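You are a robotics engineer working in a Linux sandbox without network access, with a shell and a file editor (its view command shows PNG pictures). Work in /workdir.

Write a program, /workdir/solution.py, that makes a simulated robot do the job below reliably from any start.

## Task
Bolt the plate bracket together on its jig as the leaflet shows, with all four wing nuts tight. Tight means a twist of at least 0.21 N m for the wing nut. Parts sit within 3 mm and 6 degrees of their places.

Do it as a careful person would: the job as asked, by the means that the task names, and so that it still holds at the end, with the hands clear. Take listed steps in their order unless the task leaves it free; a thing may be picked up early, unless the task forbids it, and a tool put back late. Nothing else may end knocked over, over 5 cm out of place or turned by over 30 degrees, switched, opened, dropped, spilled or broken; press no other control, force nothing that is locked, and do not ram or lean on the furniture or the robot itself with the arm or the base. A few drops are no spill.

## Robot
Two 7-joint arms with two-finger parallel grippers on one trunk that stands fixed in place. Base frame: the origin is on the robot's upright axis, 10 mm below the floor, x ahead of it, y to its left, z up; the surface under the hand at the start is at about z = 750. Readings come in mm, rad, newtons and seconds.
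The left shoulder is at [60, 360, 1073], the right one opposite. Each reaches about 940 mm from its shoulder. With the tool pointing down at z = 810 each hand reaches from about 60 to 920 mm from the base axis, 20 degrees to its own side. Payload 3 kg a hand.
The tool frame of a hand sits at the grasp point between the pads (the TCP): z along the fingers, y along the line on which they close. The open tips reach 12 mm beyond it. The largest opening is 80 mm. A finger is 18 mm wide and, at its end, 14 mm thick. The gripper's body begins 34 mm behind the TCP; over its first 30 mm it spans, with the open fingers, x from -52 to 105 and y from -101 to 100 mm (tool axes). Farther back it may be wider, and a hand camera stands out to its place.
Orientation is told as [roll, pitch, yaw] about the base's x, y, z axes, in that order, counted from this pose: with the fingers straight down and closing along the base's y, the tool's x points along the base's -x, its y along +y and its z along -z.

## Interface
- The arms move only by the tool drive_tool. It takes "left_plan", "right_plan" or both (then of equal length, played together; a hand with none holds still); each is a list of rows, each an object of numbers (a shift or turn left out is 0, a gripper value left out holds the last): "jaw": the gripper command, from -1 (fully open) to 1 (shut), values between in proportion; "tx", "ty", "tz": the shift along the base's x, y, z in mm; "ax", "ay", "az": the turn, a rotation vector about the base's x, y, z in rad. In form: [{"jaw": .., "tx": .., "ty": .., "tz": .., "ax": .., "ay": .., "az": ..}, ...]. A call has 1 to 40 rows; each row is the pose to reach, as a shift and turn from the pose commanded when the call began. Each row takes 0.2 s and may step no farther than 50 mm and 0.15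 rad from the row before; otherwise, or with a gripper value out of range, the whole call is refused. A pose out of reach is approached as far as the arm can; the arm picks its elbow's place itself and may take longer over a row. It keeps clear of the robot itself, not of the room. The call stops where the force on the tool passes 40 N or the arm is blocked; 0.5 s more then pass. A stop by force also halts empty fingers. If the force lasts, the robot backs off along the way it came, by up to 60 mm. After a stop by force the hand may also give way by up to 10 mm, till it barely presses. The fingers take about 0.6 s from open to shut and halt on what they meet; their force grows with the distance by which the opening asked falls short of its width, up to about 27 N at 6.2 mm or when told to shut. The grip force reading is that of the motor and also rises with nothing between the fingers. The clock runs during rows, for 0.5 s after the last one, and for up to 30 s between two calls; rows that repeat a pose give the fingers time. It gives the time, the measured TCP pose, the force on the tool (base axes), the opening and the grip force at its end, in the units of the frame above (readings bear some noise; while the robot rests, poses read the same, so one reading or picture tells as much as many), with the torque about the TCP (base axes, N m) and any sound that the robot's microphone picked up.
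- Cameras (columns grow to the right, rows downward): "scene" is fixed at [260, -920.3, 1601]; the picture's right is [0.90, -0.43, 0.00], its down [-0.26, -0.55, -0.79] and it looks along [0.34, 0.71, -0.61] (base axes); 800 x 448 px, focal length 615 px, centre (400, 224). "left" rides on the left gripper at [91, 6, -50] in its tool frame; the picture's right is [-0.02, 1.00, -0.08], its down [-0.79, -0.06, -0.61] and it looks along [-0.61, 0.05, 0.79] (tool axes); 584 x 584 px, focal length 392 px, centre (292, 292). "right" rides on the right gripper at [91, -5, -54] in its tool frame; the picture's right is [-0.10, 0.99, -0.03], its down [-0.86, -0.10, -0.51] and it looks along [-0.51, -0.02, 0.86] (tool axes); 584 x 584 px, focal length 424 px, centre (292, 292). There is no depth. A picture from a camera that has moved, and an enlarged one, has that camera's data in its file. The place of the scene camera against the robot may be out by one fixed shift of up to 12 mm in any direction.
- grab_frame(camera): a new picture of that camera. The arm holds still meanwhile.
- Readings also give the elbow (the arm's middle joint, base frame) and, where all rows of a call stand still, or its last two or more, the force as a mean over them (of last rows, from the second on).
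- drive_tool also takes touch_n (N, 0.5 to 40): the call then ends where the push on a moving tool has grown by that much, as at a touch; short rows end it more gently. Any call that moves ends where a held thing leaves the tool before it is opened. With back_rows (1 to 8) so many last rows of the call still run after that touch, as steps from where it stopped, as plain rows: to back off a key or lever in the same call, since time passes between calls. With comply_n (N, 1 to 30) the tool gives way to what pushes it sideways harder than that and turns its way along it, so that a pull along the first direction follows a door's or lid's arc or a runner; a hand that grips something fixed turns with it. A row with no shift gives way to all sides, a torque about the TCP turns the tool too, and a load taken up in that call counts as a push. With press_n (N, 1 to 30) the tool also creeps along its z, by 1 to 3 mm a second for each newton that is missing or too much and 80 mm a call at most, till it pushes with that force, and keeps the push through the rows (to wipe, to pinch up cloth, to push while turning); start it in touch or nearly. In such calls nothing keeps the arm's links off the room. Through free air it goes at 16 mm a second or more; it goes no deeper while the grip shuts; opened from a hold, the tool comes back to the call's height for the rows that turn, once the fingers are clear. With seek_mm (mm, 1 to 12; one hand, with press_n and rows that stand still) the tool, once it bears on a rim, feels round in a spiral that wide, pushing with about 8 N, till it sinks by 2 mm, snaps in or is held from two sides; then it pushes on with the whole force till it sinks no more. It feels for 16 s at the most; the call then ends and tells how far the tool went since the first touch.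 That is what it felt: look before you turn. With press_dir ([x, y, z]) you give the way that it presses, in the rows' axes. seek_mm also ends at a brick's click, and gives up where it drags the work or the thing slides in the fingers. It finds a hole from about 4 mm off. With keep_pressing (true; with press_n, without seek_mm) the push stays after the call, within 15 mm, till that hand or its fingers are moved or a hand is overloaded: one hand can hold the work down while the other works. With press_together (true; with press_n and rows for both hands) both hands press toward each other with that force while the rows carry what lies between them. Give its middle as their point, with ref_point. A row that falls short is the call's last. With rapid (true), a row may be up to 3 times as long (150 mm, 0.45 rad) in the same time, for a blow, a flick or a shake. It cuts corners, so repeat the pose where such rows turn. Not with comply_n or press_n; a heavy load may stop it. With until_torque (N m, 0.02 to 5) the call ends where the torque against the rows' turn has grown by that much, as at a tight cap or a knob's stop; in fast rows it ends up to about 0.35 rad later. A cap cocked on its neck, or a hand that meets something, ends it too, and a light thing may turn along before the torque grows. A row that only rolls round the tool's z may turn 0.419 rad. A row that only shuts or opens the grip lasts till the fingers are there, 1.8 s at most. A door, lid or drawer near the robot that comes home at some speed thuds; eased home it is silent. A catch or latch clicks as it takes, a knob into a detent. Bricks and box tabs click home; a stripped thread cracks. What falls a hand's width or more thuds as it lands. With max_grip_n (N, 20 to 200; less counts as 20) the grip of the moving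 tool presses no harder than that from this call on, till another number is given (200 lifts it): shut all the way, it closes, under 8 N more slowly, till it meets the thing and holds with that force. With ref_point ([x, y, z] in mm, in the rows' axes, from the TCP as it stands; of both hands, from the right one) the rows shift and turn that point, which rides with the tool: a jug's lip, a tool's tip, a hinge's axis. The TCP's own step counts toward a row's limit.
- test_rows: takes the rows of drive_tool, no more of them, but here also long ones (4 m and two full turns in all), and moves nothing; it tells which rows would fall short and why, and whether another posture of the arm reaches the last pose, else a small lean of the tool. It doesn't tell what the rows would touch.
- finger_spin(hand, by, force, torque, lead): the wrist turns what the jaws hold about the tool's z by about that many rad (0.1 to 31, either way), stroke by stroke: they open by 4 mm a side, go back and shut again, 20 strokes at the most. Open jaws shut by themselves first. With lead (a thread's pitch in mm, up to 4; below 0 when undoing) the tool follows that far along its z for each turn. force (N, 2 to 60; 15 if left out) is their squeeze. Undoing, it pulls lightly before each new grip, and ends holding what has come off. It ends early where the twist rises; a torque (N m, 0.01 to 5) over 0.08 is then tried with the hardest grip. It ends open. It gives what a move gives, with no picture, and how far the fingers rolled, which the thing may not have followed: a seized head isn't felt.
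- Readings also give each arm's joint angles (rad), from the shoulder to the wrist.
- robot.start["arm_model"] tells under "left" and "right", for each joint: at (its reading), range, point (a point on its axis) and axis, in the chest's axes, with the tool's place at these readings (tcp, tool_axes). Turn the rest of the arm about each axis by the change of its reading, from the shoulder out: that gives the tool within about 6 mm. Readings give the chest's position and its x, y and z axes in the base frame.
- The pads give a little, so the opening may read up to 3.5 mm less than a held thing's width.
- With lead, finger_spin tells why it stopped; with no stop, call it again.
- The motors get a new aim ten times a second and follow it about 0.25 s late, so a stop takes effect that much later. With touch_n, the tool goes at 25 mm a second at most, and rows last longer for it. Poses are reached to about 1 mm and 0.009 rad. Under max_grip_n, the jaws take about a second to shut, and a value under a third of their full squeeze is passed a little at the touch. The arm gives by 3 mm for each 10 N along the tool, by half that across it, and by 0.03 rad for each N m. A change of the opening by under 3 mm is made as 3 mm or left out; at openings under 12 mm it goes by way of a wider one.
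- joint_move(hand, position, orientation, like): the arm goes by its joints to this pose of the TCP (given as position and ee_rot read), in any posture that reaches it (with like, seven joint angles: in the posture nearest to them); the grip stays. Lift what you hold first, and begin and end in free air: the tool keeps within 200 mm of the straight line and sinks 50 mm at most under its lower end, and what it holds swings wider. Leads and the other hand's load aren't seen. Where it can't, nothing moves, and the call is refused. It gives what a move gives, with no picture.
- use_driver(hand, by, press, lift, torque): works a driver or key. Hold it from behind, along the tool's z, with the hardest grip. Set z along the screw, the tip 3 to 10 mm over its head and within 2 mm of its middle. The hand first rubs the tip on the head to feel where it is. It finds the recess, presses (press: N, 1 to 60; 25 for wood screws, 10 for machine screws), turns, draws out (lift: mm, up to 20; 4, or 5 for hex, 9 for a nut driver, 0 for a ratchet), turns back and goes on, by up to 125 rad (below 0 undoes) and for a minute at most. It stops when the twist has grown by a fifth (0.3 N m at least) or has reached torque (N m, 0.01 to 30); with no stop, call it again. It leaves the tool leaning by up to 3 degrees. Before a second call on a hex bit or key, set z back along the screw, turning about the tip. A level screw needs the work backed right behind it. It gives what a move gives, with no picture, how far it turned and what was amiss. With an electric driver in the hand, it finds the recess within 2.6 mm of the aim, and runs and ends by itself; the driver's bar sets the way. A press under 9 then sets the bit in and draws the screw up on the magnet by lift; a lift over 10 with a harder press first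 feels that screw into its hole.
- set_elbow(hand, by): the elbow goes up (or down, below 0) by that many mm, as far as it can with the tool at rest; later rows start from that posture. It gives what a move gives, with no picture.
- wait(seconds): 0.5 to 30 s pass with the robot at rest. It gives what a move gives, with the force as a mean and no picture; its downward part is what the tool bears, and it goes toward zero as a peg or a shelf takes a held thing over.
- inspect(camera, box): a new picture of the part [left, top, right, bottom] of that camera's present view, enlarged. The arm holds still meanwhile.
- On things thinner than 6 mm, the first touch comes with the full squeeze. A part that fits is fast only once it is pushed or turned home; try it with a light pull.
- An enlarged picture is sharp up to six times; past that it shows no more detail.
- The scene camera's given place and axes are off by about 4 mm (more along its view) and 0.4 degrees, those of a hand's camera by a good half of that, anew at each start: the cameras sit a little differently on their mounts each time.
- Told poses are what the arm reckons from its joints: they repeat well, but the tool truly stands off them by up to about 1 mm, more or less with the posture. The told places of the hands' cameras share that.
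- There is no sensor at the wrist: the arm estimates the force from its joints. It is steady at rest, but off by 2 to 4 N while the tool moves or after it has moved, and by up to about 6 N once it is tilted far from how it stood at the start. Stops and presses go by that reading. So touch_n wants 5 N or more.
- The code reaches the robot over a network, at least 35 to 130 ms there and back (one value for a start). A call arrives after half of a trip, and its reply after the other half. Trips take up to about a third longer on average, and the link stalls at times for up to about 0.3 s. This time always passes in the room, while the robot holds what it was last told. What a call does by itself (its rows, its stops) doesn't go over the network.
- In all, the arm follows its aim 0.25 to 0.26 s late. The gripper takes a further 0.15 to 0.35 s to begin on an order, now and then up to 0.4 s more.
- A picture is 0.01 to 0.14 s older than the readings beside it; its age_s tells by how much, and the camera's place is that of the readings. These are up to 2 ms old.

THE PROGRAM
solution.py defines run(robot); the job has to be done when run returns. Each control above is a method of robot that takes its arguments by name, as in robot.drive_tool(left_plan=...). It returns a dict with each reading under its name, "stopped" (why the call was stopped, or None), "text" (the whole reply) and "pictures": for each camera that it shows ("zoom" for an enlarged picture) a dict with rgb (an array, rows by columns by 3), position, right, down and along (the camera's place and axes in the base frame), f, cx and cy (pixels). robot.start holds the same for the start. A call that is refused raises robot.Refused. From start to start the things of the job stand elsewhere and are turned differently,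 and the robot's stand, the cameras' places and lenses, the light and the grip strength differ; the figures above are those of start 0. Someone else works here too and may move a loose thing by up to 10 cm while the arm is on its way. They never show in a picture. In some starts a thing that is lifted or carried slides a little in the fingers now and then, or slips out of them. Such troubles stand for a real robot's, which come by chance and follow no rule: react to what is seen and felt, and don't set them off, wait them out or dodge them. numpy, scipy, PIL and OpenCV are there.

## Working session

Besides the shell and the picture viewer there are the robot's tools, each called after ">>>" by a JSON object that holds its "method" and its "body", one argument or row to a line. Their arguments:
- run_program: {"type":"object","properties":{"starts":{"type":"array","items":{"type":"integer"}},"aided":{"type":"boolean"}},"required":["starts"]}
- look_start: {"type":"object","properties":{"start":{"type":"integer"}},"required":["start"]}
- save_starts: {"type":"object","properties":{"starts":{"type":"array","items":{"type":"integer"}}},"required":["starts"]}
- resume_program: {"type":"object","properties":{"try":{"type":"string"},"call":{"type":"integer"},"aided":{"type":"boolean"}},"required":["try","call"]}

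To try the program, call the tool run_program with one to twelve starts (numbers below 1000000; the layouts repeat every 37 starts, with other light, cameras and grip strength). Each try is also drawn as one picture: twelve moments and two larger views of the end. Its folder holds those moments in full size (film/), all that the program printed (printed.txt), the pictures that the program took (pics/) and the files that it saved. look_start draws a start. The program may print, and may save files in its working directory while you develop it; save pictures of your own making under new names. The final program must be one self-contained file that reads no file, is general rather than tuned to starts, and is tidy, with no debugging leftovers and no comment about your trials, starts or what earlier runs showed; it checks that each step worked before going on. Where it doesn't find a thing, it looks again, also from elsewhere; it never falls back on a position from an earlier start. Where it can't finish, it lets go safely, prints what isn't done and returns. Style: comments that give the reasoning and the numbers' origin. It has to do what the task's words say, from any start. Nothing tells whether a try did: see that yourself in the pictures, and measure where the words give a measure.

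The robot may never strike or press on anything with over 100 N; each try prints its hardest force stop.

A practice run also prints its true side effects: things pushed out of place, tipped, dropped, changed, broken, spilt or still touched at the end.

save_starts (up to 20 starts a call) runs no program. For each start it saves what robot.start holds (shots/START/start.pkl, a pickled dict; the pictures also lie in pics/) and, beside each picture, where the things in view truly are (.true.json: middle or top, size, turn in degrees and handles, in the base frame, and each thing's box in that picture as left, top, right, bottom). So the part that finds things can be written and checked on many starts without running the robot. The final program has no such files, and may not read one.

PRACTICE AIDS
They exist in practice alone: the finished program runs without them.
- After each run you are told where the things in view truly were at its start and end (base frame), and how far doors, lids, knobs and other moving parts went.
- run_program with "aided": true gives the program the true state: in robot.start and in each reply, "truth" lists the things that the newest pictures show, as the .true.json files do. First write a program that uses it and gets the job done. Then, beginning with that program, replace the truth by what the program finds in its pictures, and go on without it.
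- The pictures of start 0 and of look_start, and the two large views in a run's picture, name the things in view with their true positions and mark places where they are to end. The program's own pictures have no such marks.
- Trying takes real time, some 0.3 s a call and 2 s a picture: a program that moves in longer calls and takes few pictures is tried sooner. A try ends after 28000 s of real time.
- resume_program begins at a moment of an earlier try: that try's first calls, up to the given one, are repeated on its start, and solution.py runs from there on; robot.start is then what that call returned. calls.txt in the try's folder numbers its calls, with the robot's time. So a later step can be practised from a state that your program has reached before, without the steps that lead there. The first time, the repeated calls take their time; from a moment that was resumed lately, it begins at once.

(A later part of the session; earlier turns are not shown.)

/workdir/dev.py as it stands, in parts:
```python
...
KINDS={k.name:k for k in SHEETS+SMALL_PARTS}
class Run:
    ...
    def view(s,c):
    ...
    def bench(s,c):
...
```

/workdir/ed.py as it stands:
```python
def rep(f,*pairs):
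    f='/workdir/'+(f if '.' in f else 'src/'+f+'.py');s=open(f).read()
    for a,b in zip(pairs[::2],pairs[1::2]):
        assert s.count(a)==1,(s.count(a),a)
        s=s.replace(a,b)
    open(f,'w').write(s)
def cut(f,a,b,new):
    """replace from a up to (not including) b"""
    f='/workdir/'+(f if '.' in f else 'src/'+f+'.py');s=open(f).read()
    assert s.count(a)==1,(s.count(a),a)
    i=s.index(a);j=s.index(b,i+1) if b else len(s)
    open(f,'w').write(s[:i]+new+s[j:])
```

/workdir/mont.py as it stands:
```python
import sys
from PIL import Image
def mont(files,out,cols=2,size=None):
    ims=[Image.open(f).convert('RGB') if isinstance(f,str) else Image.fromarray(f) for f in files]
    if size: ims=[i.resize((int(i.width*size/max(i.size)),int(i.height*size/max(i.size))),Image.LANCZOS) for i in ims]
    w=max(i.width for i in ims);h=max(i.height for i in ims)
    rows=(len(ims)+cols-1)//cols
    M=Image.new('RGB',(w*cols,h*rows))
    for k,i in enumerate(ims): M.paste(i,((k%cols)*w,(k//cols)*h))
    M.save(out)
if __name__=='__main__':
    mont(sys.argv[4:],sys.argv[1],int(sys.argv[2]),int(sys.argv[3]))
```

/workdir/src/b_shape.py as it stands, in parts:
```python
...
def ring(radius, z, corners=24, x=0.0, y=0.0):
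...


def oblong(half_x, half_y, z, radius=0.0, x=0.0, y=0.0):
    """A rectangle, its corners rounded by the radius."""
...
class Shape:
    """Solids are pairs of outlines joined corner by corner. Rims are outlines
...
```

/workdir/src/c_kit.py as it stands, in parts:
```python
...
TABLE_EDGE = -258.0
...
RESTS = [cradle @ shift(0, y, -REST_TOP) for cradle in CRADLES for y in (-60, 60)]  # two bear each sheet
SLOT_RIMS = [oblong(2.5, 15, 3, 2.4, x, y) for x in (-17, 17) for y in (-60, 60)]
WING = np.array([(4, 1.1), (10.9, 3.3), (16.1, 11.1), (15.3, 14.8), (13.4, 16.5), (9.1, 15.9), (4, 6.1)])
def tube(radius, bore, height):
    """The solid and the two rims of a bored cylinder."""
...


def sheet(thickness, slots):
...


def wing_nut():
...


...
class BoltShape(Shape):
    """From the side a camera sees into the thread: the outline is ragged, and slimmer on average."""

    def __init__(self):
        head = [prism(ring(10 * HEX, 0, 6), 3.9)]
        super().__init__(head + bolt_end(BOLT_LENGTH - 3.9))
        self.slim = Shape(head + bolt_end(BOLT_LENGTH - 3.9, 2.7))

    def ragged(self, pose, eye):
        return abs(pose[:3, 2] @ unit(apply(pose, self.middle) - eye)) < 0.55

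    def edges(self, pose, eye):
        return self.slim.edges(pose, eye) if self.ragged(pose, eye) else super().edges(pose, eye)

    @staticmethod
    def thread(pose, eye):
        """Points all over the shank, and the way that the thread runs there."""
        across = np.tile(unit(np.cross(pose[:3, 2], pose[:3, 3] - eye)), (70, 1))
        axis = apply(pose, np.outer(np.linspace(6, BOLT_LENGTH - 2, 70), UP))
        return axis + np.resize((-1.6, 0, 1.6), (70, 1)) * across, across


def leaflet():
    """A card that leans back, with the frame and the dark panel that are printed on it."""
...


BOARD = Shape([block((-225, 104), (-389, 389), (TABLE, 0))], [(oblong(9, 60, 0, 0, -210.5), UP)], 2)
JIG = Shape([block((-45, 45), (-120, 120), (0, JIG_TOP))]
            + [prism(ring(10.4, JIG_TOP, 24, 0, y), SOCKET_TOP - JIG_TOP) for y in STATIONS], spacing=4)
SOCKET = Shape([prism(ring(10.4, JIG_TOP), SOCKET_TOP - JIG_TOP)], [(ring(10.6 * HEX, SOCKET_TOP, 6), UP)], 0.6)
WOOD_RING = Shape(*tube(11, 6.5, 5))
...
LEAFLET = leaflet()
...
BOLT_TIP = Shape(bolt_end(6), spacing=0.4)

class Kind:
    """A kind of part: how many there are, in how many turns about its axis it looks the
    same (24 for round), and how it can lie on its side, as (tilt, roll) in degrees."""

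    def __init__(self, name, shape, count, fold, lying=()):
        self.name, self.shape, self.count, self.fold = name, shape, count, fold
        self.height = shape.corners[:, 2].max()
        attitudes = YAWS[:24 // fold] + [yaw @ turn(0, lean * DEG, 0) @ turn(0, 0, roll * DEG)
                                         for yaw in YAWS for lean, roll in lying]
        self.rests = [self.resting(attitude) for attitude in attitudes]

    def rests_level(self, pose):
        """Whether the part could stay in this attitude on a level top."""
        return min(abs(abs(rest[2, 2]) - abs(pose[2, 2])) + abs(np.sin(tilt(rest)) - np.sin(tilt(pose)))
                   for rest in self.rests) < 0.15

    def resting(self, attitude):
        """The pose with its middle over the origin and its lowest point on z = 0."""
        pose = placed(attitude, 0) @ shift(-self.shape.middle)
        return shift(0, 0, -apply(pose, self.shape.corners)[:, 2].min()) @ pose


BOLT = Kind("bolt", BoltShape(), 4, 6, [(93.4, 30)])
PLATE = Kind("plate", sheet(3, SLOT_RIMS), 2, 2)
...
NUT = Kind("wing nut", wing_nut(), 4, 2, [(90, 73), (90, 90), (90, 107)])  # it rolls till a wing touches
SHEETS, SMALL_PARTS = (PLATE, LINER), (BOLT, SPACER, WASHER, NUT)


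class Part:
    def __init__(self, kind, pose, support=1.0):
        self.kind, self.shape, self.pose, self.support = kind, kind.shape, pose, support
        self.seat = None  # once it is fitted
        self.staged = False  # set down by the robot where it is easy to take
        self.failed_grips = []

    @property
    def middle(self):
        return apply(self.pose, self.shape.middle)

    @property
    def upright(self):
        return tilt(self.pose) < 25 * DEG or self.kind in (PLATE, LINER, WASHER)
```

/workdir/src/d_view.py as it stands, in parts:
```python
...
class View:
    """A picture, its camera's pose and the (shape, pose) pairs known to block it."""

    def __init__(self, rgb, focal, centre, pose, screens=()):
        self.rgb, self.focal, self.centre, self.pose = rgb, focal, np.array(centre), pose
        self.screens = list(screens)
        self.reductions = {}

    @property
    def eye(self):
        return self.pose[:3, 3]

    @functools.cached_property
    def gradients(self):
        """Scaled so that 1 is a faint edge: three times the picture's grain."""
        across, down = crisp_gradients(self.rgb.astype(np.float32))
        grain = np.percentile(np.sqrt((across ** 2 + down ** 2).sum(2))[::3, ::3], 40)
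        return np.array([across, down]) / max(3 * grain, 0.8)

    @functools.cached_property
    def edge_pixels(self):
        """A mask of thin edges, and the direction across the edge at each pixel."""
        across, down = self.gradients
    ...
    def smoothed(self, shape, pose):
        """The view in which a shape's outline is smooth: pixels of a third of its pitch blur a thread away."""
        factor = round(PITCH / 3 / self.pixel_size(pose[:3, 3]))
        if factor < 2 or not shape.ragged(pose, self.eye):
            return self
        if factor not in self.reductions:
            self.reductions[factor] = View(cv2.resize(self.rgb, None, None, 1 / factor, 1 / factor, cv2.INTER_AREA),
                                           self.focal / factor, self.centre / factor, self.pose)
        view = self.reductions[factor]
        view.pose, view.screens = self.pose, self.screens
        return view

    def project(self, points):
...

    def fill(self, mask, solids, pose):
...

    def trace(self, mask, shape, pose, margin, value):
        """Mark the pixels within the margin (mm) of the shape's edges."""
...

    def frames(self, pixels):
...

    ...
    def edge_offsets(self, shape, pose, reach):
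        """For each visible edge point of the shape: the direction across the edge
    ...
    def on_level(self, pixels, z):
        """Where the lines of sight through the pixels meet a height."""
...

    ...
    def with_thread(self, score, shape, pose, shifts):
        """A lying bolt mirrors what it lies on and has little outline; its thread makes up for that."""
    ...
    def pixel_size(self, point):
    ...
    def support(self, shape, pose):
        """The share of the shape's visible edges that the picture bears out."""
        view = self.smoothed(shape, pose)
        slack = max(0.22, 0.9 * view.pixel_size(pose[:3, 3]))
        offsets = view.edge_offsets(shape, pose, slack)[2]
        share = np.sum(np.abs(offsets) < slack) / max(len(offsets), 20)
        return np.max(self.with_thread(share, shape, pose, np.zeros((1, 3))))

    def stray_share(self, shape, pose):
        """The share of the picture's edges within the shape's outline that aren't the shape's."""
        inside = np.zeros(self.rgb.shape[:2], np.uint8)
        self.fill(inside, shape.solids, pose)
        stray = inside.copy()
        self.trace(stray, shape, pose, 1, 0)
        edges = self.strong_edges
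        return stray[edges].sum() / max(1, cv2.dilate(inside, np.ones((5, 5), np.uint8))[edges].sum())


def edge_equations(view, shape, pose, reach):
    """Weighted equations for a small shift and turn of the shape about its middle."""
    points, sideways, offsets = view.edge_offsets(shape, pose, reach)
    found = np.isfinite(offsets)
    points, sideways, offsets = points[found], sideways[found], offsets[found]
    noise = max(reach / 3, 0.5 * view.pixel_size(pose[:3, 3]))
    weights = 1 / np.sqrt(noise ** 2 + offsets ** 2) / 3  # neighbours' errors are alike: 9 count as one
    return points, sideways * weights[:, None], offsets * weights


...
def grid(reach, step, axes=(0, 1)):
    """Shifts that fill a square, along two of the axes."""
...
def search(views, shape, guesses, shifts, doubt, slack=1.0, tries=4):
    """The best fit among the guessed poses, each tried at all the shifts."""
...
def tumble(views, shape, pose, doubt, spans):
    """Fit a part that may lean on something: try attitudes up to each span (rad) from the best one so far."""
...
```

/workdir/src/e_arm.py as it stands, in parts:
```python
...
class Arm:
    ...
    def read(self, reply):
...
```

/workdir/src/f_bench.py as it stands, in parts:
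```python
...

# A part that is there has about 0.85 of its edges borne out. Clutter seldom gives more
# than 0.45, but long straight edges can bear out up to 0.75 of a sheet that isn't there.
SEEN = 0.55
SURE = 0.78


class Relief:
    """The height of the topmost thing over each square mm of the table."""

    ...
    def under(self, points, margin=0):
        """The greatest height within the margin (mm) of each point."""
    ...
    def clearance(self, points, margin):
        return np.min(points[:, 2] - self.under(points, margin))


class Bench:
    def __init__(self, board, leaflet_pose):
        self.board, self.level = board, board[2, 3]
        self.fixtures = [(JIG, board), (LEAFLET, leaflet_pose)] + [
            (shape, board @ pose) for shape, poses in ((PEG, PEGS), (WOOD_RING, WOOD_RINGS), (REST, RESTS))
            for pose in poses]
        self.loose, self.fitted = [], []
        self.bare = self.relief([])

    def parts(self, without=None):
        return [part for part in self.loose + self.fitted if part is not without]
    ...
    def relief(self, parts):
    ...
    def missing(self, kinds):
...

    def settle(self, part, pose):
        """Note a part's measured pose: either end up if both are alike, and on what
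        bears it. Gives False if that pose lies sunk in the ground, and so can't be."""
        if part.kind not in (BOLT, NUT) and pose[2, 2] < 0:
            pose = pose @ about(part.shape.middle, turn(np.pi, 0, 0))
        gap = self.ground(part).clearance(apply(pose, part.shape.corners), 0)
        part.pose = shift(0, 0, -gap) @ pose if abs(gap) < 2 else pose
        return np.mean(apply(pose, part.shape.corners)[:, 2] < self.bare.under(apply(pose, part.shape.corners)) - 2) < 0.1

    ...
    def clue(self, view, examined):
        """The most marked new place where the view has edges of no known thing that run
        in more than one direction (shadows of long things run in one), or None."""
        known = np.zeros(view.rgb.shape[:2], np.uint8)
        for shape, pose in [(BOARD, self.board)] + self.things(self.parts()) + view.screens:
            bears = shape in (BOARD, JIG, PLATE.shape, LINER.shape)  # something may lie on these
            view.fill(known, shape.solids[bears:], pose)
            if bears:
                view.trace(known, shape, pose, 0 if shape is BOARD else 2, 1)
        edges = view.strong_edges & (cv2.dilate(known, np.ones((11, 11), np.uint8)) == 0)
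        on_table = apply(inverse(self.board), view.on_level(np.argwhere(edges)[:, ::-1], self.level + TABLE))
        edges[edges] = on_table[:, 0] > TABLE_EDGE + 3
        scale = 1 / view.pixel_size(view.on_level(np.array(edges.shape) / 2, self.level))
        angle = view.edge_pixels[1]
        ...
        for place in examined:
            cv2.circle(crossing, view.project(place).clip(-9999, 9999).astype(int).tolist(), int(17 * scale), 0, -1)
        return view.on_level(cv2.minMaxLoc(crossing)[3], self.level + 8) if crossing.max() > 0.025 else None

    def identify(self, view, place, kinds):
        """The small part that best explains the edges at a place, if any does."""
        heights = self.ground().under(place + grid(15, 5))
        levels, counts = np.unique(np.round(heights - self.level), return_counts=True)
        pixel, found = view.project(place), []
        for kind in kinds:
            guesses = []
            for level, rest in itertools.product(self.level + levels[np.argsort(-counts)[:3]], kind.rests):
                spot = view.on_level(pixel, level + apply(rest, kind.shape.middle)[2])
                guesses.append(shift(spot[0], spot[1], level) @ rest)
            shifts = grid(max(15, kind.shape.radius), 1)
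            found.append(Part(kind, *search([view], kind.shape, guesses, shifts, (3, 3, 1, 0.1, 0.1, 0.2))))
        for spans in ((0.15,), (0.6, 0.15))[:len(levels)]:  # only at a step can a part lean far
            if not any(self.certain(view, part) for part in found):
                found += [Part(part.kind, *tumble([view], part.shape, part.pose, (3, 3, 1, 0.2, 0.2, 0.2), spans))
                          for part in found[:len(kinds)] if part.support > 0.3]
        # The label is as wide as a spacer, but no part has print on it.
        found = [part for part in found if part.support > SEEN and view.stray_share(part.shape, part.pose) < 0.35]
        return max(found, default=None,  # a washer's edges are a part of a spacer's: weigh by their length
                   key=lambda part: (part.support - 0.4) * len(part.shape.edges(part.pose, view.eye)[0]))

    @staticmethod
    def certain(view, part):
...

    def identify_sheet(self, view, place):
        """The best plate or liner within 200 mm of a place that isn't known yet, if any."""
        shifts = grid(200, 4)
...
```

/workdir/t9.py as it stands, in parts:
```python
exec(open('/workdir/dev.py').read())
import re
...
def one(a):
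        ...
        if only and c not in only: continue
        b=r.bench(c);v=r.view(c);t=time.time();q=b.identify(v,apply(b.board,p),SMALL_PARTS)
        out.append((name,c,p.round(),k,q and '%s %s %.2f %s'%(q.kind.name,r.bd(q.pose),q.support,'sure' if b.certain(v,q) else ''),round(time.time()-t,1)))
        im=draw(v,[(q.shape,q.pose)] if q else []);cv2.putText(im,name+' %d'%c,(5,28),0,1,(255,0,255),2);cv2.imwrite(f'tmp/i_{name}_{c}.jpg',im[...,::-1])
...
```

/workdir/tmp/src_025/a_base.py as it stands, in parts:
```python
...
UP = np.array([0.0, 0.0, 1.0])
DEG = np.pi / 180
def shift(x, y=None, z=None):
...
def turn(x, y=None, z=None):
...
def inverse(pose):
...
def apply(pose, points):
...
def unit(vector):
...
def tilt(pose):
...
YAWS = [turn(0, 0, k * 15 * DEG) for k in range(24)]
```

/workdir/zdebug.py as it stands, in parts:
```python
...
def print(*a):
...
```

```bash
cd /workdir && cat > p1.py <<'E'
from ed import *
import re
for f in ('d_view',):
    s=open(f'src/{f}.py').read().replace('shape.ragged(pose, self.eye)','shape.ragged(pose)');open(f'src/{f}.py','w').write(s)
rep('b_shape','ragged(self, pose, eye)','ragged(self, pose)')
rep('c_kit','''    def ragged(self, pose, eye):
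        return abs(pose[:3, 2] @ unit(apply(pose, self.middle) - eye)) < 0.55''','''    def ragged(self, pose):
        return abs(pose[2, 2]) < 0.8''','self.ragged(pose, eye)','self.ragged(pose)',
'"""From the side a camera sees into the thread: the outline is ragged, and slimmer on average."""','"""A camera sees into a lying bolt\'s thread: the outline is ragged, and slimmer on average."""')
cut('c_kit','class Kind:','    def resting','''class Kind:
    """A kind of part: how many there are, in how many turns about its axis it looks the
    same (24 for round), and how else it can lie or lean, as (tilt, roll) in degrees."""

    def __init__(self, name, shape, count, fold, lying=(), leaning=()):
        self.name, self.shape, self.count, self.fold = name, shape, count, fold
        self.height = shape.corners[:, 2].max()
        yaws = [turn(0, 0, yaw * DEG) for yaw in np.arange(0, 360, 7.5 if self.height > 30 else 15)]
        self.standing = [self.resting(yaw) for yaw in YAWS[:24 // fold]]
        self.lying, self.leaning = ([self.resting(yaw @ turn(0, lean * DEG, 0) @ turn(0, 0, roll * DEG))
                                     for lean, roll in attitudes for yaw in yaws] for attitudes in (lying, leaning))
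        self.steady_tilts = np.array([0] + [lean * DEG for lean, _ in lying])

    def rests_level(self, pose):
        """Whether the part could stay in this attitude on a level top."""
        return np.abs(self.steady_tilts - tilt(pose)).min() < 8 * DEG

''')
cut('c_kit','BOLT = Kind(','class Part','''BOLT = Kind("bolt", BoltShape(), 4, 6, [(93.4, 30)], [(lean, 30) for lean in (20, 45, 70, 116, 140, 165)])
PLATE = Kind("plate", sheet(3, SLOT_RIMS), 2, 2)
LINER = Kind("liner", sheet(5, []), 1, 2)
SPACER = Kind("spacer", Shape(*tube(9, 3.5, 16)), 4, 24, [(90, 0)], [(lean, 0) for lean in range(15, 90, 15)])
WASHER = Kind("washer", Shape(*tube(9, 3.3, 1.6)), 4, 24, [], [(lean, 0) for lean in range(15, 90, 15)])
NUT = Kind("wing nut", wing_nut(), 4, 2,  # it rests on its hub and one wing, both wings, or the wings alone
           [(90, 73), (90, 90), (90, 107), (120, 90), (180, 0)],
           itertools.product(range(20, 161, 28), range(0, 180, 30)))
SHEETS, SMALL_PARTS = (PLATE, LINER), (BOLT, SPACER, WASHER, NUT)


''')
rep('c_kit','''    def __init__(self, kind, pose, support=1.0):
        self.kind, self.shape, self.pose, self.support = kind, kind.shape, pose, support
''','''    def __init__(self, kind, pose, support, eye=None):
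        self.kind, self.shape, self.pose, self.support = kind, kind.shape, pose, support
        self.eye = eye  # as long as it has been seen from one place only
''')
cut('f_bench','    def identify(self','    def identify_sheet','''    def identify(self, view, place, kinds):
        """The small part that best explains the edges at a place, if any does."""
        ground, pixel = self.ground(), view.project(place)
        level = np.median(ground.under(place + grid(15, 5)))

        def match(kind, attitudes, span):
            spots = view.on_level(pixel, level + np.array([apply(pose, kind.shape.middle)[2:] for pose in attitudes]))
            guesses = [shift(x, y, level) @ pose for (x, y, _), pose in zip(spots, attitudes)]
            doubt = (3, 3, 4, span, span, 0.2)
            pose, support = search([view], kind.shape, guesses, grid(max(15, kind.shape.radius), 1), doubt)
            if support > 0.3:
                pose, support = tumble([view], kind.shape, ground.landed(kind.shape, pose, view.eye), doubt, (span,))
            return Part(kind, ground.landed(kind.shape, pose, view.eye), support * view.allows(kind.shape, pose), view.eye)

        found = [match(kind, attitudes, 0.12) for kind in kinds for attitudes in (kind.standing, kind.lying) if attitudes]
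        if not any(part.certain for part in found) and np.ptp(self.relief(self.parts()).under(place + grid(24, 3))) > 1:
            found += [match(kind, kind.leaning, 0.25) for kind in self.missing(kinds) or kinds]
        return max((part for part in found if part.support > SEEN), default=None,
                   # A washer's edges are a part of a spacer's: weigh by their length.
                   key=lambda part: (part.support - 0.4) * len(part.shape.edges(part.pose, view.eye)[0]))

''')
rep('f_bench','''        return np.min(points[:, 2] - self.under(points, margin))
''','''        return np.min(points[:, 2] - self.under(points, margin))

    def drop(self, points, eye):
        """One view leaves a thing's distance open: the shift along the line of sight that brings it to bear."""
        shifts = np.outer(np.arange(-70, 70, 0.5), unit(points.mean(0) - eye))
        moved = points + shifts[:, None]
        return shifts[np.argmax((moved[..., 2] < self.under(moved)).any(1))]

    def landed(self, shape, pose, eye):
        points = apply(pose, shape.points[::5])
        points[:, :2] -= 1.5 * unit((points - points.mean(0))[:, :2])  # it may graze what stands beside it
        return shift(self.drop(points, eye)) @ pose
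''','''# A part that is there has about 0.85 of its edges borne out. Clutter seldom gives more
# than 0.45, but long straight edges can bear out up to 0.75 of a sheet that isn't there.
SEEN = 0.55
SURE = 0.78


''','','''        return view.on_level(cv2.minMaxLoc(crossing)[3], self.level + 8) if crossing.max() > 0.025 else None
''','''        place = view.on_level(cv2.minMaxLoc(crossing)[3], self.level + 8)
        return place + self.ground().drop(place[None] - 8 * UP, view.eye - 8 * UP) if crossing.max() > 0.025 else None
''')
rep('c_kit','''class Part:
''','''# A part that is there has about 0.85 of its edges borne out. Clutter seldom gives more
# than 0.45, but long straight edges can bear out up to 0.75 of a sheet that isn't there.
SEEN = 0.55
SURE = 0.78


class Part:
''','''SMALL_PARTS = (PLATE, LINER), (BOLT, SPACER, WASHER, NUT)

''','''SMALL_PARTS = (PLATE, LINER), (BOLT, SPACER, WASHER, NUT)
''','''    @property
    def upright(self):''','''    @property
    def certain(self):
        """Whether one view is proof enough of it."""
        return self.support > SURE and self.kind.rests_level(self.pose)

    @property
    def upright(self):''')
cut('d_view','    def stray_share','def edge_equations','''    def allows(self, shape, pose):
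        """Whether a small part is all in the picture, with few edges on it that aren't its own
        (a bolt has its thread). The board's label is as wide as a spacer, but has print on it."""
        inside = np.zeros(self.rgb.shape[:2], np.uint8)
        self.fill(inside, shape.solids, pose)
        stray = inside.copy()
        self.trace(stray, shape, pose, 1, 0)
        edges = self.strong_edges
        plain = stray[edges].sum() <= 0.35 * cv2.dilate(inside, np.ones((5, 5), np.uint8))[edges].sum()
        return self.frames(self.project(apply(pose, shape.corners))).all() and (plain or shape is BOLT.shape)


''')
rep('t9.py',"b.certain(v,q)","q.certain","Pool(4)","Pool(2)","b=r.bench(c);","b=r.bench(c);b.loose=[q for q in b.loose if q.kind in SHEETS];")
E
python3 p1.py;export OMP_NUM_THREADS=1 OPENBLAS_NUM_THREADS=1; python3 t9.py 025_start41:151,156 025_start50:72,73,90,78,80,126,147 025_start48:434,466,467,468,469,470,471,472,473,474
```

```text
025_start41 151 [-26. -39.   8.] None bolt [ -3.6 -37.4  26.4] t98.0 y-177.0 0.67  7.4
025_start41 156 [-40. -48.   8.] None washer [-48.9 -50.5  13.3] t68.0 y-0.2 0.97  6.8
025_start50 72 [ 115. -298.    8.] None bolt [ 112.3 -291.7    2.9] t103.8 y-45.5 0.78  6.9
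025_start50 73 [ 137. -321.    8.] None bolt [ 113.9 -290.7   -0.8] t98.3 y-48.5 0.75  7.7
025_start50 78 [ -55. -160.    8.] None bolt [ -57.4 -155.5   -0.3] t0.4 y49.7 0.91 sure 2.1
025_start50 80 [ -64. -140.    8.] None bolt [ -57.3 -155.7    0. ] t0.4 y49.5 0.91 sure 1.9
025_start50 90 [ 133. -310.    8.] None bolt [ 114.  -289.1   -3.9] t93.6 y-51.1 0.70  7.0
025_start50 126 [-210.  -30.    8.] bolt washer [-209.1  -13.     8.7] t76.1 y-0.1 0.86  6.0
025_start50 147 [-134.   91.    8.] bolt None 5.9
025_start48 466 [-172. -132.    8.] wing nut wing nut [-171.8 -129.9   16.9] t173.6 y-102.5 0.86 sure 1.8
10 53.5
```

```bash
cd /workdir && cat > p1.py <<'E'
from ed import *
rep('d_view','''        offsets = view.edge_offsets(shape, pose, slack)[2]
        share = np.sum(np.abs(offsets) < slack) / max(len(offsets), 20)
        return np.max(self.with_thread(share, shape, pose, np.zeros((1, 3))))
''','''        _, sideways, offsets = view.edge_offsets(shape, pose, slack)
        weights = (sideways @ self.pose[:3, :3] @ ring(1, 0).T) ** 4
        shares = (np.abs(offsets) < slack) @ weights / np.maximum(weights.sum(0), 4)
        self.dbg=(np.sum(np.abs(offsets) < slack) / max(len(offsets), 20),shares.mean(),shares.min())
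        return np.max(self.with_thread(shares.mean(), shape, pose, np.zeros((1, 3))))
''')
rep('t9.py',"out.append((name,c,","q and v.support(q.shape,q.pose);out.append((name,c,","round(time.time()-t,1)))","round(time.time()-t,1),np.round(v.dbg,2)))")
E
python3 p1.py;export OMP_NUM_THREADS=1 OPENBLAS_NUM_THREADS=1; python3 t9.py 025_start41 025_start50  025_start48 025_start37 | sed 's/025_start//' | cut -c1-150
```

```text
41 66 [ 201. -267.    8.] bolt washer [ 212.9 -260.6    6.4] t75.2 y127.0 0.69  6.5 [0.95 0.69 0.  ]
41 82 [120. -99.   8.] None bolt [ 112.4 -118.9   -9. ] t0.2 y95.6 0.79 sure 6.3 [0.8  0.79 0.68]
41 86 [ 129. -118.    8.] bolt bolt [ 106.9 -121.     0. ] t0.9 y32.6 0.77  5.9 [0.69 0.66 0.55]
41 93 [-207.   -1.    8.] None washer [-203.3  -12.7    8.4] t69.6 y179.8 0.75  6.8 [0.86 0.75 0.4 ]
41 95 [-208.  -18.    8.] None washer [-203.2  -12.8    8.2] t69.6 y179.8 0.76  7.2 [0.81 0.76 0.59]
41 96 [-207.   14.    8.] None bolt [-211.2   13.9    1.4] t21.5 y30.7 0.56  6.9 [0.57 0.57 0.47]
41 100 [174. -53.   8.] bolt washer [180.9 -51.9  13.6] t83.5 y-91.0 0.75  7.2 [0.94 0.74 0.16]
41 151 [-26. -39.   8.] None bolt [ -3.6 -37.4  26.4] t98.0 y-177.0 0.66  6.9 [0.51 0.49 0.39]
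41 156 [-40. -48.   8.] None bolt [-44.2 -35.8  21.2] t93.9 y-6.7 0.55  6.9 [0.47 0.4  0.12]
41 163 [-211.    1.    8.] None bolt [-210.2   18.5   38. ] t168.1 y-94.1 0.79  7.4 [0.75 0.74 0.57]
41 164 [-211.   13.    8.] None bolt [-210.2   18.6   38.7] t175.0 y-133.4 0.71  7.4 [0.61 0.61 0.51]
41 165 [-211.  -34.    8.] None bolt [-210.4  -27.7   37.6] t163.5 y-93.8 0.57  7.0 [0.45 0.45 0.35]
41 167 [-211.   26.    8.] bolt bolt [-210.3   18.9   38.5] t170.6 y-100.4 0.75  7.5 [0.73 0.74 0.66]
41 178 [ 208. -259.    8.] None washer [ 199.3 -246.7   -0.5] t73.1 y10.0 0.59  6.7 [0.69 0.57 0.24]
41 184 [ 48. 291.   8.] bolt None 5.1 [0.19 0.17 0.06]
41 234 [144. 155.   8.] None washer [150.3 155.6  19.9] t77.0 y-104.3 0.60  6.0 [0.83 0.61 0.  ]
41 245 [-36. -44.   8.] None bolt [-44.7 -38.7  14.2] t66.0 y3.2 0.72  7.0 [0.69 0.69 0.62]
41 250 [-213.   41.    8.] None washer [-228.5   28.2    5. ] t75.4 y-0.1 0.67  7.5 [0.93 0.67 0.  ]
41 251 [-212.   -1.    8.] None bolt [-221.7   14.4   37.6] t165.7 y10.6 0.71  8.6 [0.6 0.6 0.5]
41 252 [-213.   14.    8.] None washer [-228.1    3.3    3.1] t75.4 y-0.1 0.74  8.8 [0.95 0.74 0.21]
41 253 [-211.  -35.    8.] spacer washer [-228.2  -48.8    3.6] t75.3 y-0.1 0.68  7.3 [0.93 0.67 0.  ]
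41 254 [-213.  -15.    8.] None washer [-228.1  -23.     3.3] t75.4 y-0.1 0.73  8.1 [0.95 0.74 0.18]
41 265 [-17. -33.   8.] None bolt [ -4.1 -37.2  27.3] t112.0 y-176.3 0.70  8.8 [0.46 0.44 0.28]
41 292 [-142.  622.    8.] None spacer [-160.7  617.8    2.2] t99.9 y7.2 0.62  1.7 [0.28 0.27 0.21]
41 294 [ 34. 609.   8.] None spacer [ 35.3 619.5  -0.1] t83.8 y-4.1 0.58  1.4 [0.41 0.42 0.38]
41 297 [-234.  614.    8.] None spacer [-234.6  620.3   -0.6] t86.3 y-177.3 0.66  1.5 [0.62 0.68 0.51]
41 309 [ 62. 204.   8.] None washer [ 49.1 212.1  23.5] t56.5 y-75.8 0.61  5.8 [0.77 0.57 0.02]
41 312 [138. 153.   8.] None washer [148.4 154.5  14.1] t72.8 y-115.0 0.63  6.4 [0.84 0.63 0.  ]
41 318 [-111.  101.    8.] None washer [-122.1  109.3   21.1] t52.3 y-121.2 0.68  7.0 [0.92 0.69 0.  ]
41 331 [-210.   20.    8.] None washer [-210.7   11.3    7.6] t59.4 y-90.9 0.61  9.0 [0.51 0.61 0.48]
41 332 [-211.  -36.    8.] None washer [-211.2  -24.     7.3] t56.5 y-109.9 0.71  7.5 [0.56 0.62 0.53]
41 338 [44. -8.  8.] bolt None 8.9 [0.43 0.36 0.  ]
41 345 [-211.  -17.    8.] None bolt [-210.7  -30.2   37.5] t163.8 y-80.9 0.57  9.8 [0.57 0.57 0.49]
41 357 [-155. -339.    8.] wing nut wing nut [-148.3 -351.3    7.5] t91.1 y106.1 0.76  1.3 [0.81 0.8  0.67]
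41 368 [-52. 609.   8.] None spacer [-68.8 619.5  -0.3] t87.1 y-1.8 0.69  1.7 [0.49 0.49 0.47]
41 369 [ 34. 608.   8.] spacer spacer [ 51.3 618.9   0.8] t94.1 y177.4 0.61  1.6 [0.43 0.44 0.38]
41 376 [-212.  625.    8.] bolt None 2.1 [0.32 0.31 0.18]
41 407 [-19. -46.   8.] None bolt [ -4.7 -39.6  26.5] t106.8 y179.0 0.74  7.0 [0.63 0.58 0.25]
41 408 [  1. -55.   8.] bolt bolt [ -2.6 -27.6  21.3] t0.3 y0.7 0.71  8.7 [0.7  0.68 0.6 ]
50 72 [ 115. -298.    8.] None bolt [ 112.3 -291.7    2.9] t103.8 y-45.5 0.76  7.0 [0.77 0.73 0.54]
50 73 [ 137. -321.    8.] None bolt [ 112.3 -292.2    3.7] t105.2 y-44.9 0.75  7.2 [0.75 0.72 0.56]
50 78 [ -55. -160.    8.] None bolt [ -57.4 -155.5   -0.3] t0.4 y49.7 0.91 sure 1.5 [0.92 0.91 0.89]
50 80 [ -64. -140.    8.] None bolt [ -57.3 -155.7    0. ] t0.4 y49.5 0.91 sure 1.6 [0.91 0.91 0.89]
50 81 [-109. -102.    8.] None washer [-102.4  -97.8   14.3] t67.9 y179.9 0.57  5.1 [0.66 0.56 0.24]
50 90 [ 133. -310.    8.] None bolt [ 114.  -289.1   -3.9] t93.6 y-51.1 0.69  6.9 [0.66 0.64 0.5 ]
50 101 [-210.  -13.    8.] None bolt [-212.1   -9.9   33.2] t146.4 y93.2 0.63  7.1 [0.59 0.59 0.54]
50 103 [-211.    8.    8.] None washer [-211.5    0.3    7.3] t58.5 y89.4 0.62  7.7 [0.51 0.56 0.48]
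50 104 [-211.  -42.    8.] bolt bolt [-212.1  -56.9   34.5] t150.2 y83.5 0.55  7.1 [0.56 0.55 0.36]
50 115 [ 146. -103.    8.] spacer spacer [ 154.6 -119.    18. ] t82.0 y91.8 0.57  6.9 [0.58 0.57 0.47]
50 125 [-213.   48.    8.] bolt washer [-227.9   43.6    1.9] t78.1 y-0.9 0.72  7.3 [0.88 0.64 0.  ]
50 126 [-210.  -30.    8.] bolt washer [-209.1  -13.     8.7] t76.1 y-0.1 0.77  6.6 [0.85 0.71 0.31]
50 137 [145. 105.   8.] None washer [154.2 106.5  16.1] t76.5 y-113.0 0.60  6.1 [0.72 0.52 0.  ]
50 147 [-134.   91.    8.] bolt None 6.2 [0.19 0.17 0.  ]
50 198 [-208.   30.    8.] None bolt [-196.7    8.7   35.9] t156.5 y153.8 0.70  7.0 [0.68 0.67 0.49]
50 199 [-207.   -2.    8.] None bolt [-211.   12.    2.] t21.7 y2.4 0.56  6.9 [0.56 0.56 0.49]
50 202 [-205.  -43.    8.] None spacer [-199.9  -50.7    8. ] t67.1 y179.9 0.81  7.0 [0.7  0.68 0.54]
50 203 [-108.  -46.    8.] washer washer [-121.1  -54.7   25.2] t98.8 y2.2 0.72  5.9 [0.72 0.72 0.62]
50 210 [-211.   49.    8.] bolt wing nut [-209.9   57.1   10.5] t67.2 y-88.5 0.60  8.3 [0.53 0.53 0.42]
48 82 [-206.   -8.    8.] None bolt [-194.7   -2.4   34.7] t151.0 y137.4 0.64  7.8 [0.66 0.66 0.54]
48 84 [-207.   11.    8.] None bolt [-194.7   -2.3   34.8] t151.9 y137.1 0.65  8.9 [0.64 0.65 0.47]
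48 85 [-205.  -41.    8.] None bolt [-195.4  -50.8   35.3] t152.8 y133.2 0.56  8.3 [0.56 0.56 0.49]
48 529 [-242.  606.    8.] None spacer [-247.4  618.8   -0.2] t87.4 y-178.2 0.65  1.6 [0.6  0.65 0.47]
48 530 [-157.  607.    8.] None spacer [-140.9  618.3    0.5] t93.7 y178.0 0.73  1.6 [0.66 0.71 0.46]
48 533 [-65. 624.   8.] None spacer [-64.3 618.2   0.2] t91.4 y178.8 0.81 sure 1.5 [0.38 0.37 0.31]
48 534 [ 24. 603.   8.] None spacer [ 41.3 615.6   2.4] t99.2 y173.4 0.65  1.6 [0.54 0.62 0.38]
48 570 [-170. -126.    8.] None wing nut [-172.1 -129.2   16.3] t179.3 y66.8 0.86 sure 1.8 [0.85 0.85 0.82]
48 580 [-212.   36.    8.] None wing nut [-205.7   34.2   16.9] t104.1 y176.5 0.56  4.7 [0.47 0.51 0.35]
48 641 [-174. -129.    8.] None wing nut [-172.1 -129.7   16.4] t179.6 y141.3 0.88 sure 1.7 [0.9  0.9  0.85]
37 64 [  95. -283.    8.] None bolt [  75.7 -303.8   -0.4] t0.1 y34.1 0.81 sure 1.5 [0.83 0.81 0.72]
37 65 [  70. -309.    8.] None bolt [  75.5 -303.8   -0.2] t0.1 y33.2 0.83 sure 1.6 [0.85 0.83 0.68]
37 71 [-232. -286.    8.] wing nut wing nut [-234.4 -282.8   -2.8] t80.5 y44.0 0.82  5.9 [0.82 0.82 0.7 ]
37 456 [-56.  -3.   8.] washer washer [-52.9  -4.    8.6] t40.1 y95.2 0.93  4.8 [0.9  0.91 0.84]
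37 538 [-51.  -4.   8.] washer washer [-49.6  -4.    6.9] t40.2 y-179.2 0.98  5.0 [0.98 0.97 0.93]
195 744.2999999999997
```

```bash
cd /workdir && cat > p1.py <<'E'
from ed import *
rep('d_view','''        self.dbg=(np.sum(np.abs(offsets) < slack) / max(len(offsets), 20),shares.mean(),shares.min())
        return np.max(self.with_thread(shares.mean(), shape, pose, np.zeros((1, 3))))
''','''        return np.max(self.with_thread((shares.mean() + shares.min()) / 2, shape, pose, np.zeros((1, 3))))
''','''        """The share of the shape's visible edges that the picture bears out."""''','''        """The share of the shape's visible edges that the picture bears out. The direction that is
        borne out least counts half: any long straight edge bears out those that run its way."""''')
rep('t9.py',"q and v.support(q.shape,q.pose);","",",np.round(v.dbg,2)))","))")
cut('f_bench','    def identify(self','    def identify_sheet','''    def identify(self, view, place, kinds):
        """The small part that best explains the edges at a place, if any does."""
        ground, relief, pixel = self.ground(), self.relief(self.parts()), view.project(place)
        level = np.median(ground.under(place + grid(15, 5)))

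        def match(kind, attitudes, span):
            shape, doubt = kind.shape, (3, 3, 1, span, span, 0.2)
            spots = view.on_level(pixel, level + np.array([apply(pose, shape.middle)[2:] for pose in attitudes]))
            guesses = [shift(x, y, level) @ pose for (x, y, _), pose in zip(spots, attitudes)]
            pose, support = search([view], shape, guesses, grid(max(15, shape.radius), 1), doubt)
            if support > 0.25:
                pose, support = tumble([view], shape, ground.landed(shape, pose, view.eye), doubt, (span,))
            part = Part(kind, ground.landed(shape, pose, view.eye), support, view.eye)
            propped = kind.rests_level(pose, 20) or np.ptp(relief.under(part.middle + ring(shape.radius, 0))) > 1
            return [part] if support > SEEN and propped and self.holds(part) and view.allows(shape, pose) else []

        found = [part for kind in kinds for attitudes in (kind.standing, kind.lying) if attitudes
                 for part in match(kind, attitudes, 0.12)]
        if not any(part.certain for part in found) and np.ptp(relief.under(place + grid(24, 3))) > 1:
            found += [part for kind in self.missing(kinds) or kinds for part in match(kind, kind.leaning, 0.25)]
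        return max(found, default=None,  # a washer's edges are a part of a spacer's: weigh by their length
                   key=lambda part: (part.support - 0.4) * len(part.shape.edges(part.pose, view.eye)[0]))

''')
rep('f_bench','''    def settle(self''','''    def holds(self, part):
        """Whether a part is on the table, and not one of those drawn on the leaflet."""
        x, y, _ = apply(inverse(self.leaflet), part.middle)
        return apply(inverse(self.board), part.middle)[0] > TABLE_EDGE and (x < 0 or abs(y) > LEAFLET.corners[:, 1].max())

    def settle(self''','''    def __init__(self, board, leaflet_pose):
        self.board, self.level = board, board[2, 3]
''','''    def __init__(self, board, leaflet_pose):
        self.board, self.level, self.leaflet = board, board[2, 3], leaflet_pose
''','''        edges = view.strong_edges & (cv2''','''        label = np.zeros_like(known)
        view.fill(label, [[LABEL]], self.board)
        if label.any():  # its print is black
            known |= label & (view.rgb.max(2) < 0.4 * np.percentile(view.rgb.max(2)[label > 0], 80))
        edges = view.strong_edges & (cv2''')
rep('c_kit','[(oblong(9, 60, 0, 0, -210.5), UP)]','[(LABEL, UP)]','''SLOT_RIMS =''','''LABEL = oblong(9, 60, 0, 0, -210.5)
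SLOT_RIMS =''','''    def rests_level(self, pose):
        """Whether the part could stay in this attitude on a level top."""
        return np.abs(self.steady_tilts - tilt(pose)).min() < 8 * DEG''','''    def rests_level(self, pose, slack=8):
        """Whether the part could stay in this attitude on a level top, give or take so many degrees."""
        return np.abs(self.steady_tilts - tilt(pose)).min() < slack * DEG''')
E
python3 p1.py;export OMP_NUM_THREADS=1 OPENBLAS_NUM_THREADS=1; python3 t9.py 025_start41 025_start50  025_start48 025_start37 | sed 's/025_start//' | cut -c1-150
```

```text
41 66 [ 201. -267.    8.] bolt None 6.1
41 77 [ -34. -181.    8.] bolt bolt [ -30.8 -175.4   -0.1] t0.1 y12.2 0.71  2.0
41 82 [120. -99.   8.] None bolt [ 112.5 -118.5   -9.1] t0.6 y35.6 0.70  6.7
41 86 [ 129. -118.    8.] bolt bolt [ 107.3 -120.9   -0.1] t1.5 y37.1 0.75  7.5
41 100 [174. -53.   8.] bolt None 6.4
41 151 [-26. -39.   8.] None bolt [ -3.8 -37.4  26.4] t92.2 y-177.4 0.65  7.1
41 163 [-211.    1.    8.] None bolt [-210.5   18.5   38.6] t173.8 y-75.2 0.74  8.7
41 164 [-211.   13.    8.] None bolt [-210.    18.4   38.3] t173.1 y-136.7 0.78  8.1
41 167 [-211.   26.    8.] bolt bolt [-210.1   18.4   38.4] t169.0 y-119.8 0.69  7.0
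41 184 [ 48. 291.   8.] bolt None 5.6
41 245 [-36. -44.   8.] None bolt [-44.8 -38.6  14.5] t66.4 y3.0 0.72  7.5
41 251 [-212.   -1.    8.] None bolt [-222.2   14.6   37. ] t160.8 y-9.6 0.58  7.7
41 252 [-213.   14.    8.] None bolt [-221.8   14.8   37.6] t163.7 y-11.1 0.61  7.8
41 253 [-211.  -35.    8.] spacer None 6.6
41 265 [-17. -33.   8.] None bolt [ -3.8 -37.3  27.6] t112.4 y-176.7 0.63  7.9
41 297 [-234.  614.    8.] None spacer [-234.7  620.2   -0.6] t86.5 y-178.4 0.60  1.5
41 337 [-20. -41.   8.] bolt bolt [ -1.2 -28.4  21.4] t0.7 y-0.2 0.76  7.4
41 338 [44. -8.  8.] bolt None 5.4
41 368 [-52. 609.   8.] None spacer [-52.6 618.7   0.9] t94.7 y176.7 0.59  1.5
41 369 [ 34. 608.   8.] spacer None 1.2
41 376 [-212.  625.    8.] bolt None 1.5
41 407 [-19. -46.   8.] None bolt [-45.1 -38.8  14.4] t70.5 y0.6 0.71  6.3
41 408 [  1. -55.   8.] bolt bolt [ -2.4 -27.9  21.3] t0.2 y4.7 0.68  7.9
50 72 [ 115. -298.    8.] None bolt [ 114.8 -289.    -4.2] t86.8 y-54.2 0.69  8.0
50 73 [ 137. -321.    8.] None bolt [ 112.3 -291.8    3.1] t104.0 y-45.5 0.74  8.4
50 78 [ -55. -160.    8.] None bolt [ -57.3 -155.7    0. ] t0.4 y-10.4 0.89 sure 1.6
50 80 [ -64. -140.    8.] None bolt [ -57.3 -155.6   -0.2] t0.4 y49.5 0.90 sure 2.0
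50 90 [ 133. -310.    8.] None bolt [ 114.  -289.2   -1.3] t97.7 y-50.9 0.65  7.9
50 104 [-211.  -42.    8.] bolt None 7.5
50 115 [ 146. -103.    8.] spacer None 6.3
50 125 [-213.   48.    8.] bolt None 7.6
50 126 [-210.  -30.    8.] bolt None 7.2
50 147 [-134.   91.    8.] bolt None 6.4
50 203 [-108.  -46.    8.] washer None 7.0
50 210 [-211.   49.    8.] bolt None 7.4
48 59 [-234. -288.    8.] spacer spacer [-228.8 -288.9   -0.4] t2.4 y3.1 0.71  6.8
48 530 [-157.  607.    8.] None spacer [-156.9  618.6    0. ] t90.8 y0.3 0.60  1.5
48 533 [-65. 624.   8.] None spacer [-80.5 617.3   0. ] t90.7 y0.0 0.72  1.2
48 570 [-170. -126.    8.] None wing nut [-172.  -129.1   16.1] t179.0 y69.4 0.82 sure 1.4
48 641 [-174. -129.    8.] None wing nut [-172.1 -129.8   16.5] t179.4 y110.2 0.86 sure 1.8
48 666 [-212.    5.    8.] None bolt [-210.4   14.4    1.4] t16.5 y58.5 0.56  4.2
37 64 [  95. -283.    8.] None bolt [  75.7 -303.7   -0. ] t0.7 y93.4 0.79 sure 5.3
37 65 [  70. -309.    8.] None bolt [  75.7 -303.6   -0.2] t0.5 y89.3 0.82 sure 6.3
37 69 [-179. -301.    8.] spacer spacer [-178.6 -305.2   -0.1] t0.7 y5.5 0.77  1.2
37 71 [-232. -286.    8.] wing nut wing nut [-234.4 -283.    -2.5] t80.5 y44.0 0.76  6.8
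37 145 [-140. -160.   19.] bolt bolt [-140.5 -159.9   -0.1] t0.6 y41.6 0.75  1.6
37 456 [-56.  -3.   8.] washer washer [-52.9  -4.1   8.4] t40.3 y95.2 0.91  5.2
37 538 [-51.  -4.   8.] washer washer [-49.5  -4.    7. ] t40.1 y-179.2 0.96  4.9
37 595 [-180. -180.   10.] wing nut wing nut [-183.9 -180.    16. ] t175.9 y-125.2 0.76  1.8
195 733.9
```

```bash
cd /workdir && cat > t11.py <<'E'
exec(open('/workdir/dev.py').read())
cv2.setNumThreads(1)
SH=dict(jig=JIG,socket=SOCKET,ring=WOOD_RING,leaflet=LEAFLET,tip=BOLT_TIP,**{k:v.shape for k,v in KINDS.items()})
def old(v,sh,pose):
    slack=max(.22,.9*v.pixel_size(pose[:3,3]));o=v.edge_offsets(sh,pose,slack)[2];return np.sum(np.abs(o)<slack)/max(len(o),20)
def one(name):
    r=Run(name);out=[]
    for c in r.calls:
        v=r.view(c);tool=v.screens[0][1]
        for p in r.P[c][4]:
            s={k:old(v,sh,p) for k,sh in SH.items()}
            k=max(s,key=lambda k:s[k]+.1*(k in('plate','bolt','spacer')))
            if s[k]>.6: out.append((k+('_held' if np.linalg.norm((p-tool)[:3,3])<42 and k not in('tip','socket') else ''),s[k],v.support(SH[k],p),name,c))
    return out
from multiprocessing import Pool
R=sum(Pool(2).map(one,['025_start%d'%n for n in (37,39,42,44,45,47)],1),[])
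for k in sorted({r[0] for r in R}):
    a=np.array([r[1:3] for r in R if r[0]==k]);print(k,len(a),np.percentile(a[:,0],(0,5,50)),np.percentile(a[:,1],(0,5,50)),[(r[3][-2:],r[4],round(r[1],2),round(r[2],2)) for r in R if r[0]==k and r[2]<.55][:6])
E
python3 t11.py | sed 's/np.float64//g'; python3 mont.py tmp/a.png 3 400 tmp/i_025_start48_533.jpg tmp/i_025_start41_86.jpg tmp/i_025_start48_59.jpg
```

```text
bolt 159 [0.637 0.725 0.889] [0.505 0.651 0.85 ] [('39', 83, (0.64), (0.5))]
bolt_held 28 [0.604 0.716 0.775] [0.502 0.637 0.726] [('44', 128, (0.6), (0.5))]
jig 12 [0.638 0.647 0.829] [0.617 0.631 0.814] []
leaflet 6 [0.731 0.739 0.824] [0.705 0.711 0.808] []
liner 36 [0.754 0.762 0.934] [0.534 0.598 0.932] [('47', 187, (0.76), (0.53))]
liner_held 6 [0.764 0.77  0.892] [0.487 0.497 0.866] [('39', 204, (0.76), (0.53)), ('44', 200, (0.79), (0.49))]
plate 94 [0.712 0.764 0.884] [0.484 0.613 0.838] [('42', 180, (0.82), (0.48)), ('45', 350, (0.85), (0.55))]
plate_held 13 [0.739 0.746 0.803] [0.617 0.625 0.731] []
ring 38 [0.733 0.828 0.977] [0.264 0.684 0.967] [('39', 89, (0.73), (0.26)), ('39', 90, (0.8), (0.29))]
socket 118 [0.602 0.643 0.786] [0.546 0.594 0.762] [('37', 123, (0.61), (0.55)), ('42', 114, (0.64), (0.55))]
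spacer 182 [0.602 0.774 0.942] [0.272 0.701 0.92 ] [('39', 87, (0.6), (0.27)), ('39', 88, (0.77), (0.53)), ('45', 102, (0.64), (0.44)), ('47', 91, (0.61), (0.53))]
spacer_held 37 [0.856 0.872 0.945] [0.345 0.465 0.904] [('37', 413, (0.88), (0.41)), ('37', 473, (0.92), (0.34)), ('44', 444, (0.96), (0.48))]
tip 40 [0.673 0.676 0.767] [0.559 0.596 0.689] []
washer 174 [0.609 0.714 0.919] [0.226 0.645 0.893] [('39', 89, (0.7), (0.25)), ('44', 59, (0.61), (0.24)), ('44', 69, (0.61), (0.23)), ('47', 89, (0.91), (0.33)), ('47', 91, (0.82), (0.3))]
washer_held 22 [0.922 0.93  0.972] [0.849 0.863 0.935] []
wing nut 77 [0.754 0.784 0.865] [0.709 0.741 0.816] []
wing nut_held 17 [0.843 0.884 0.916] [0.798 0.8   0.857] []
```

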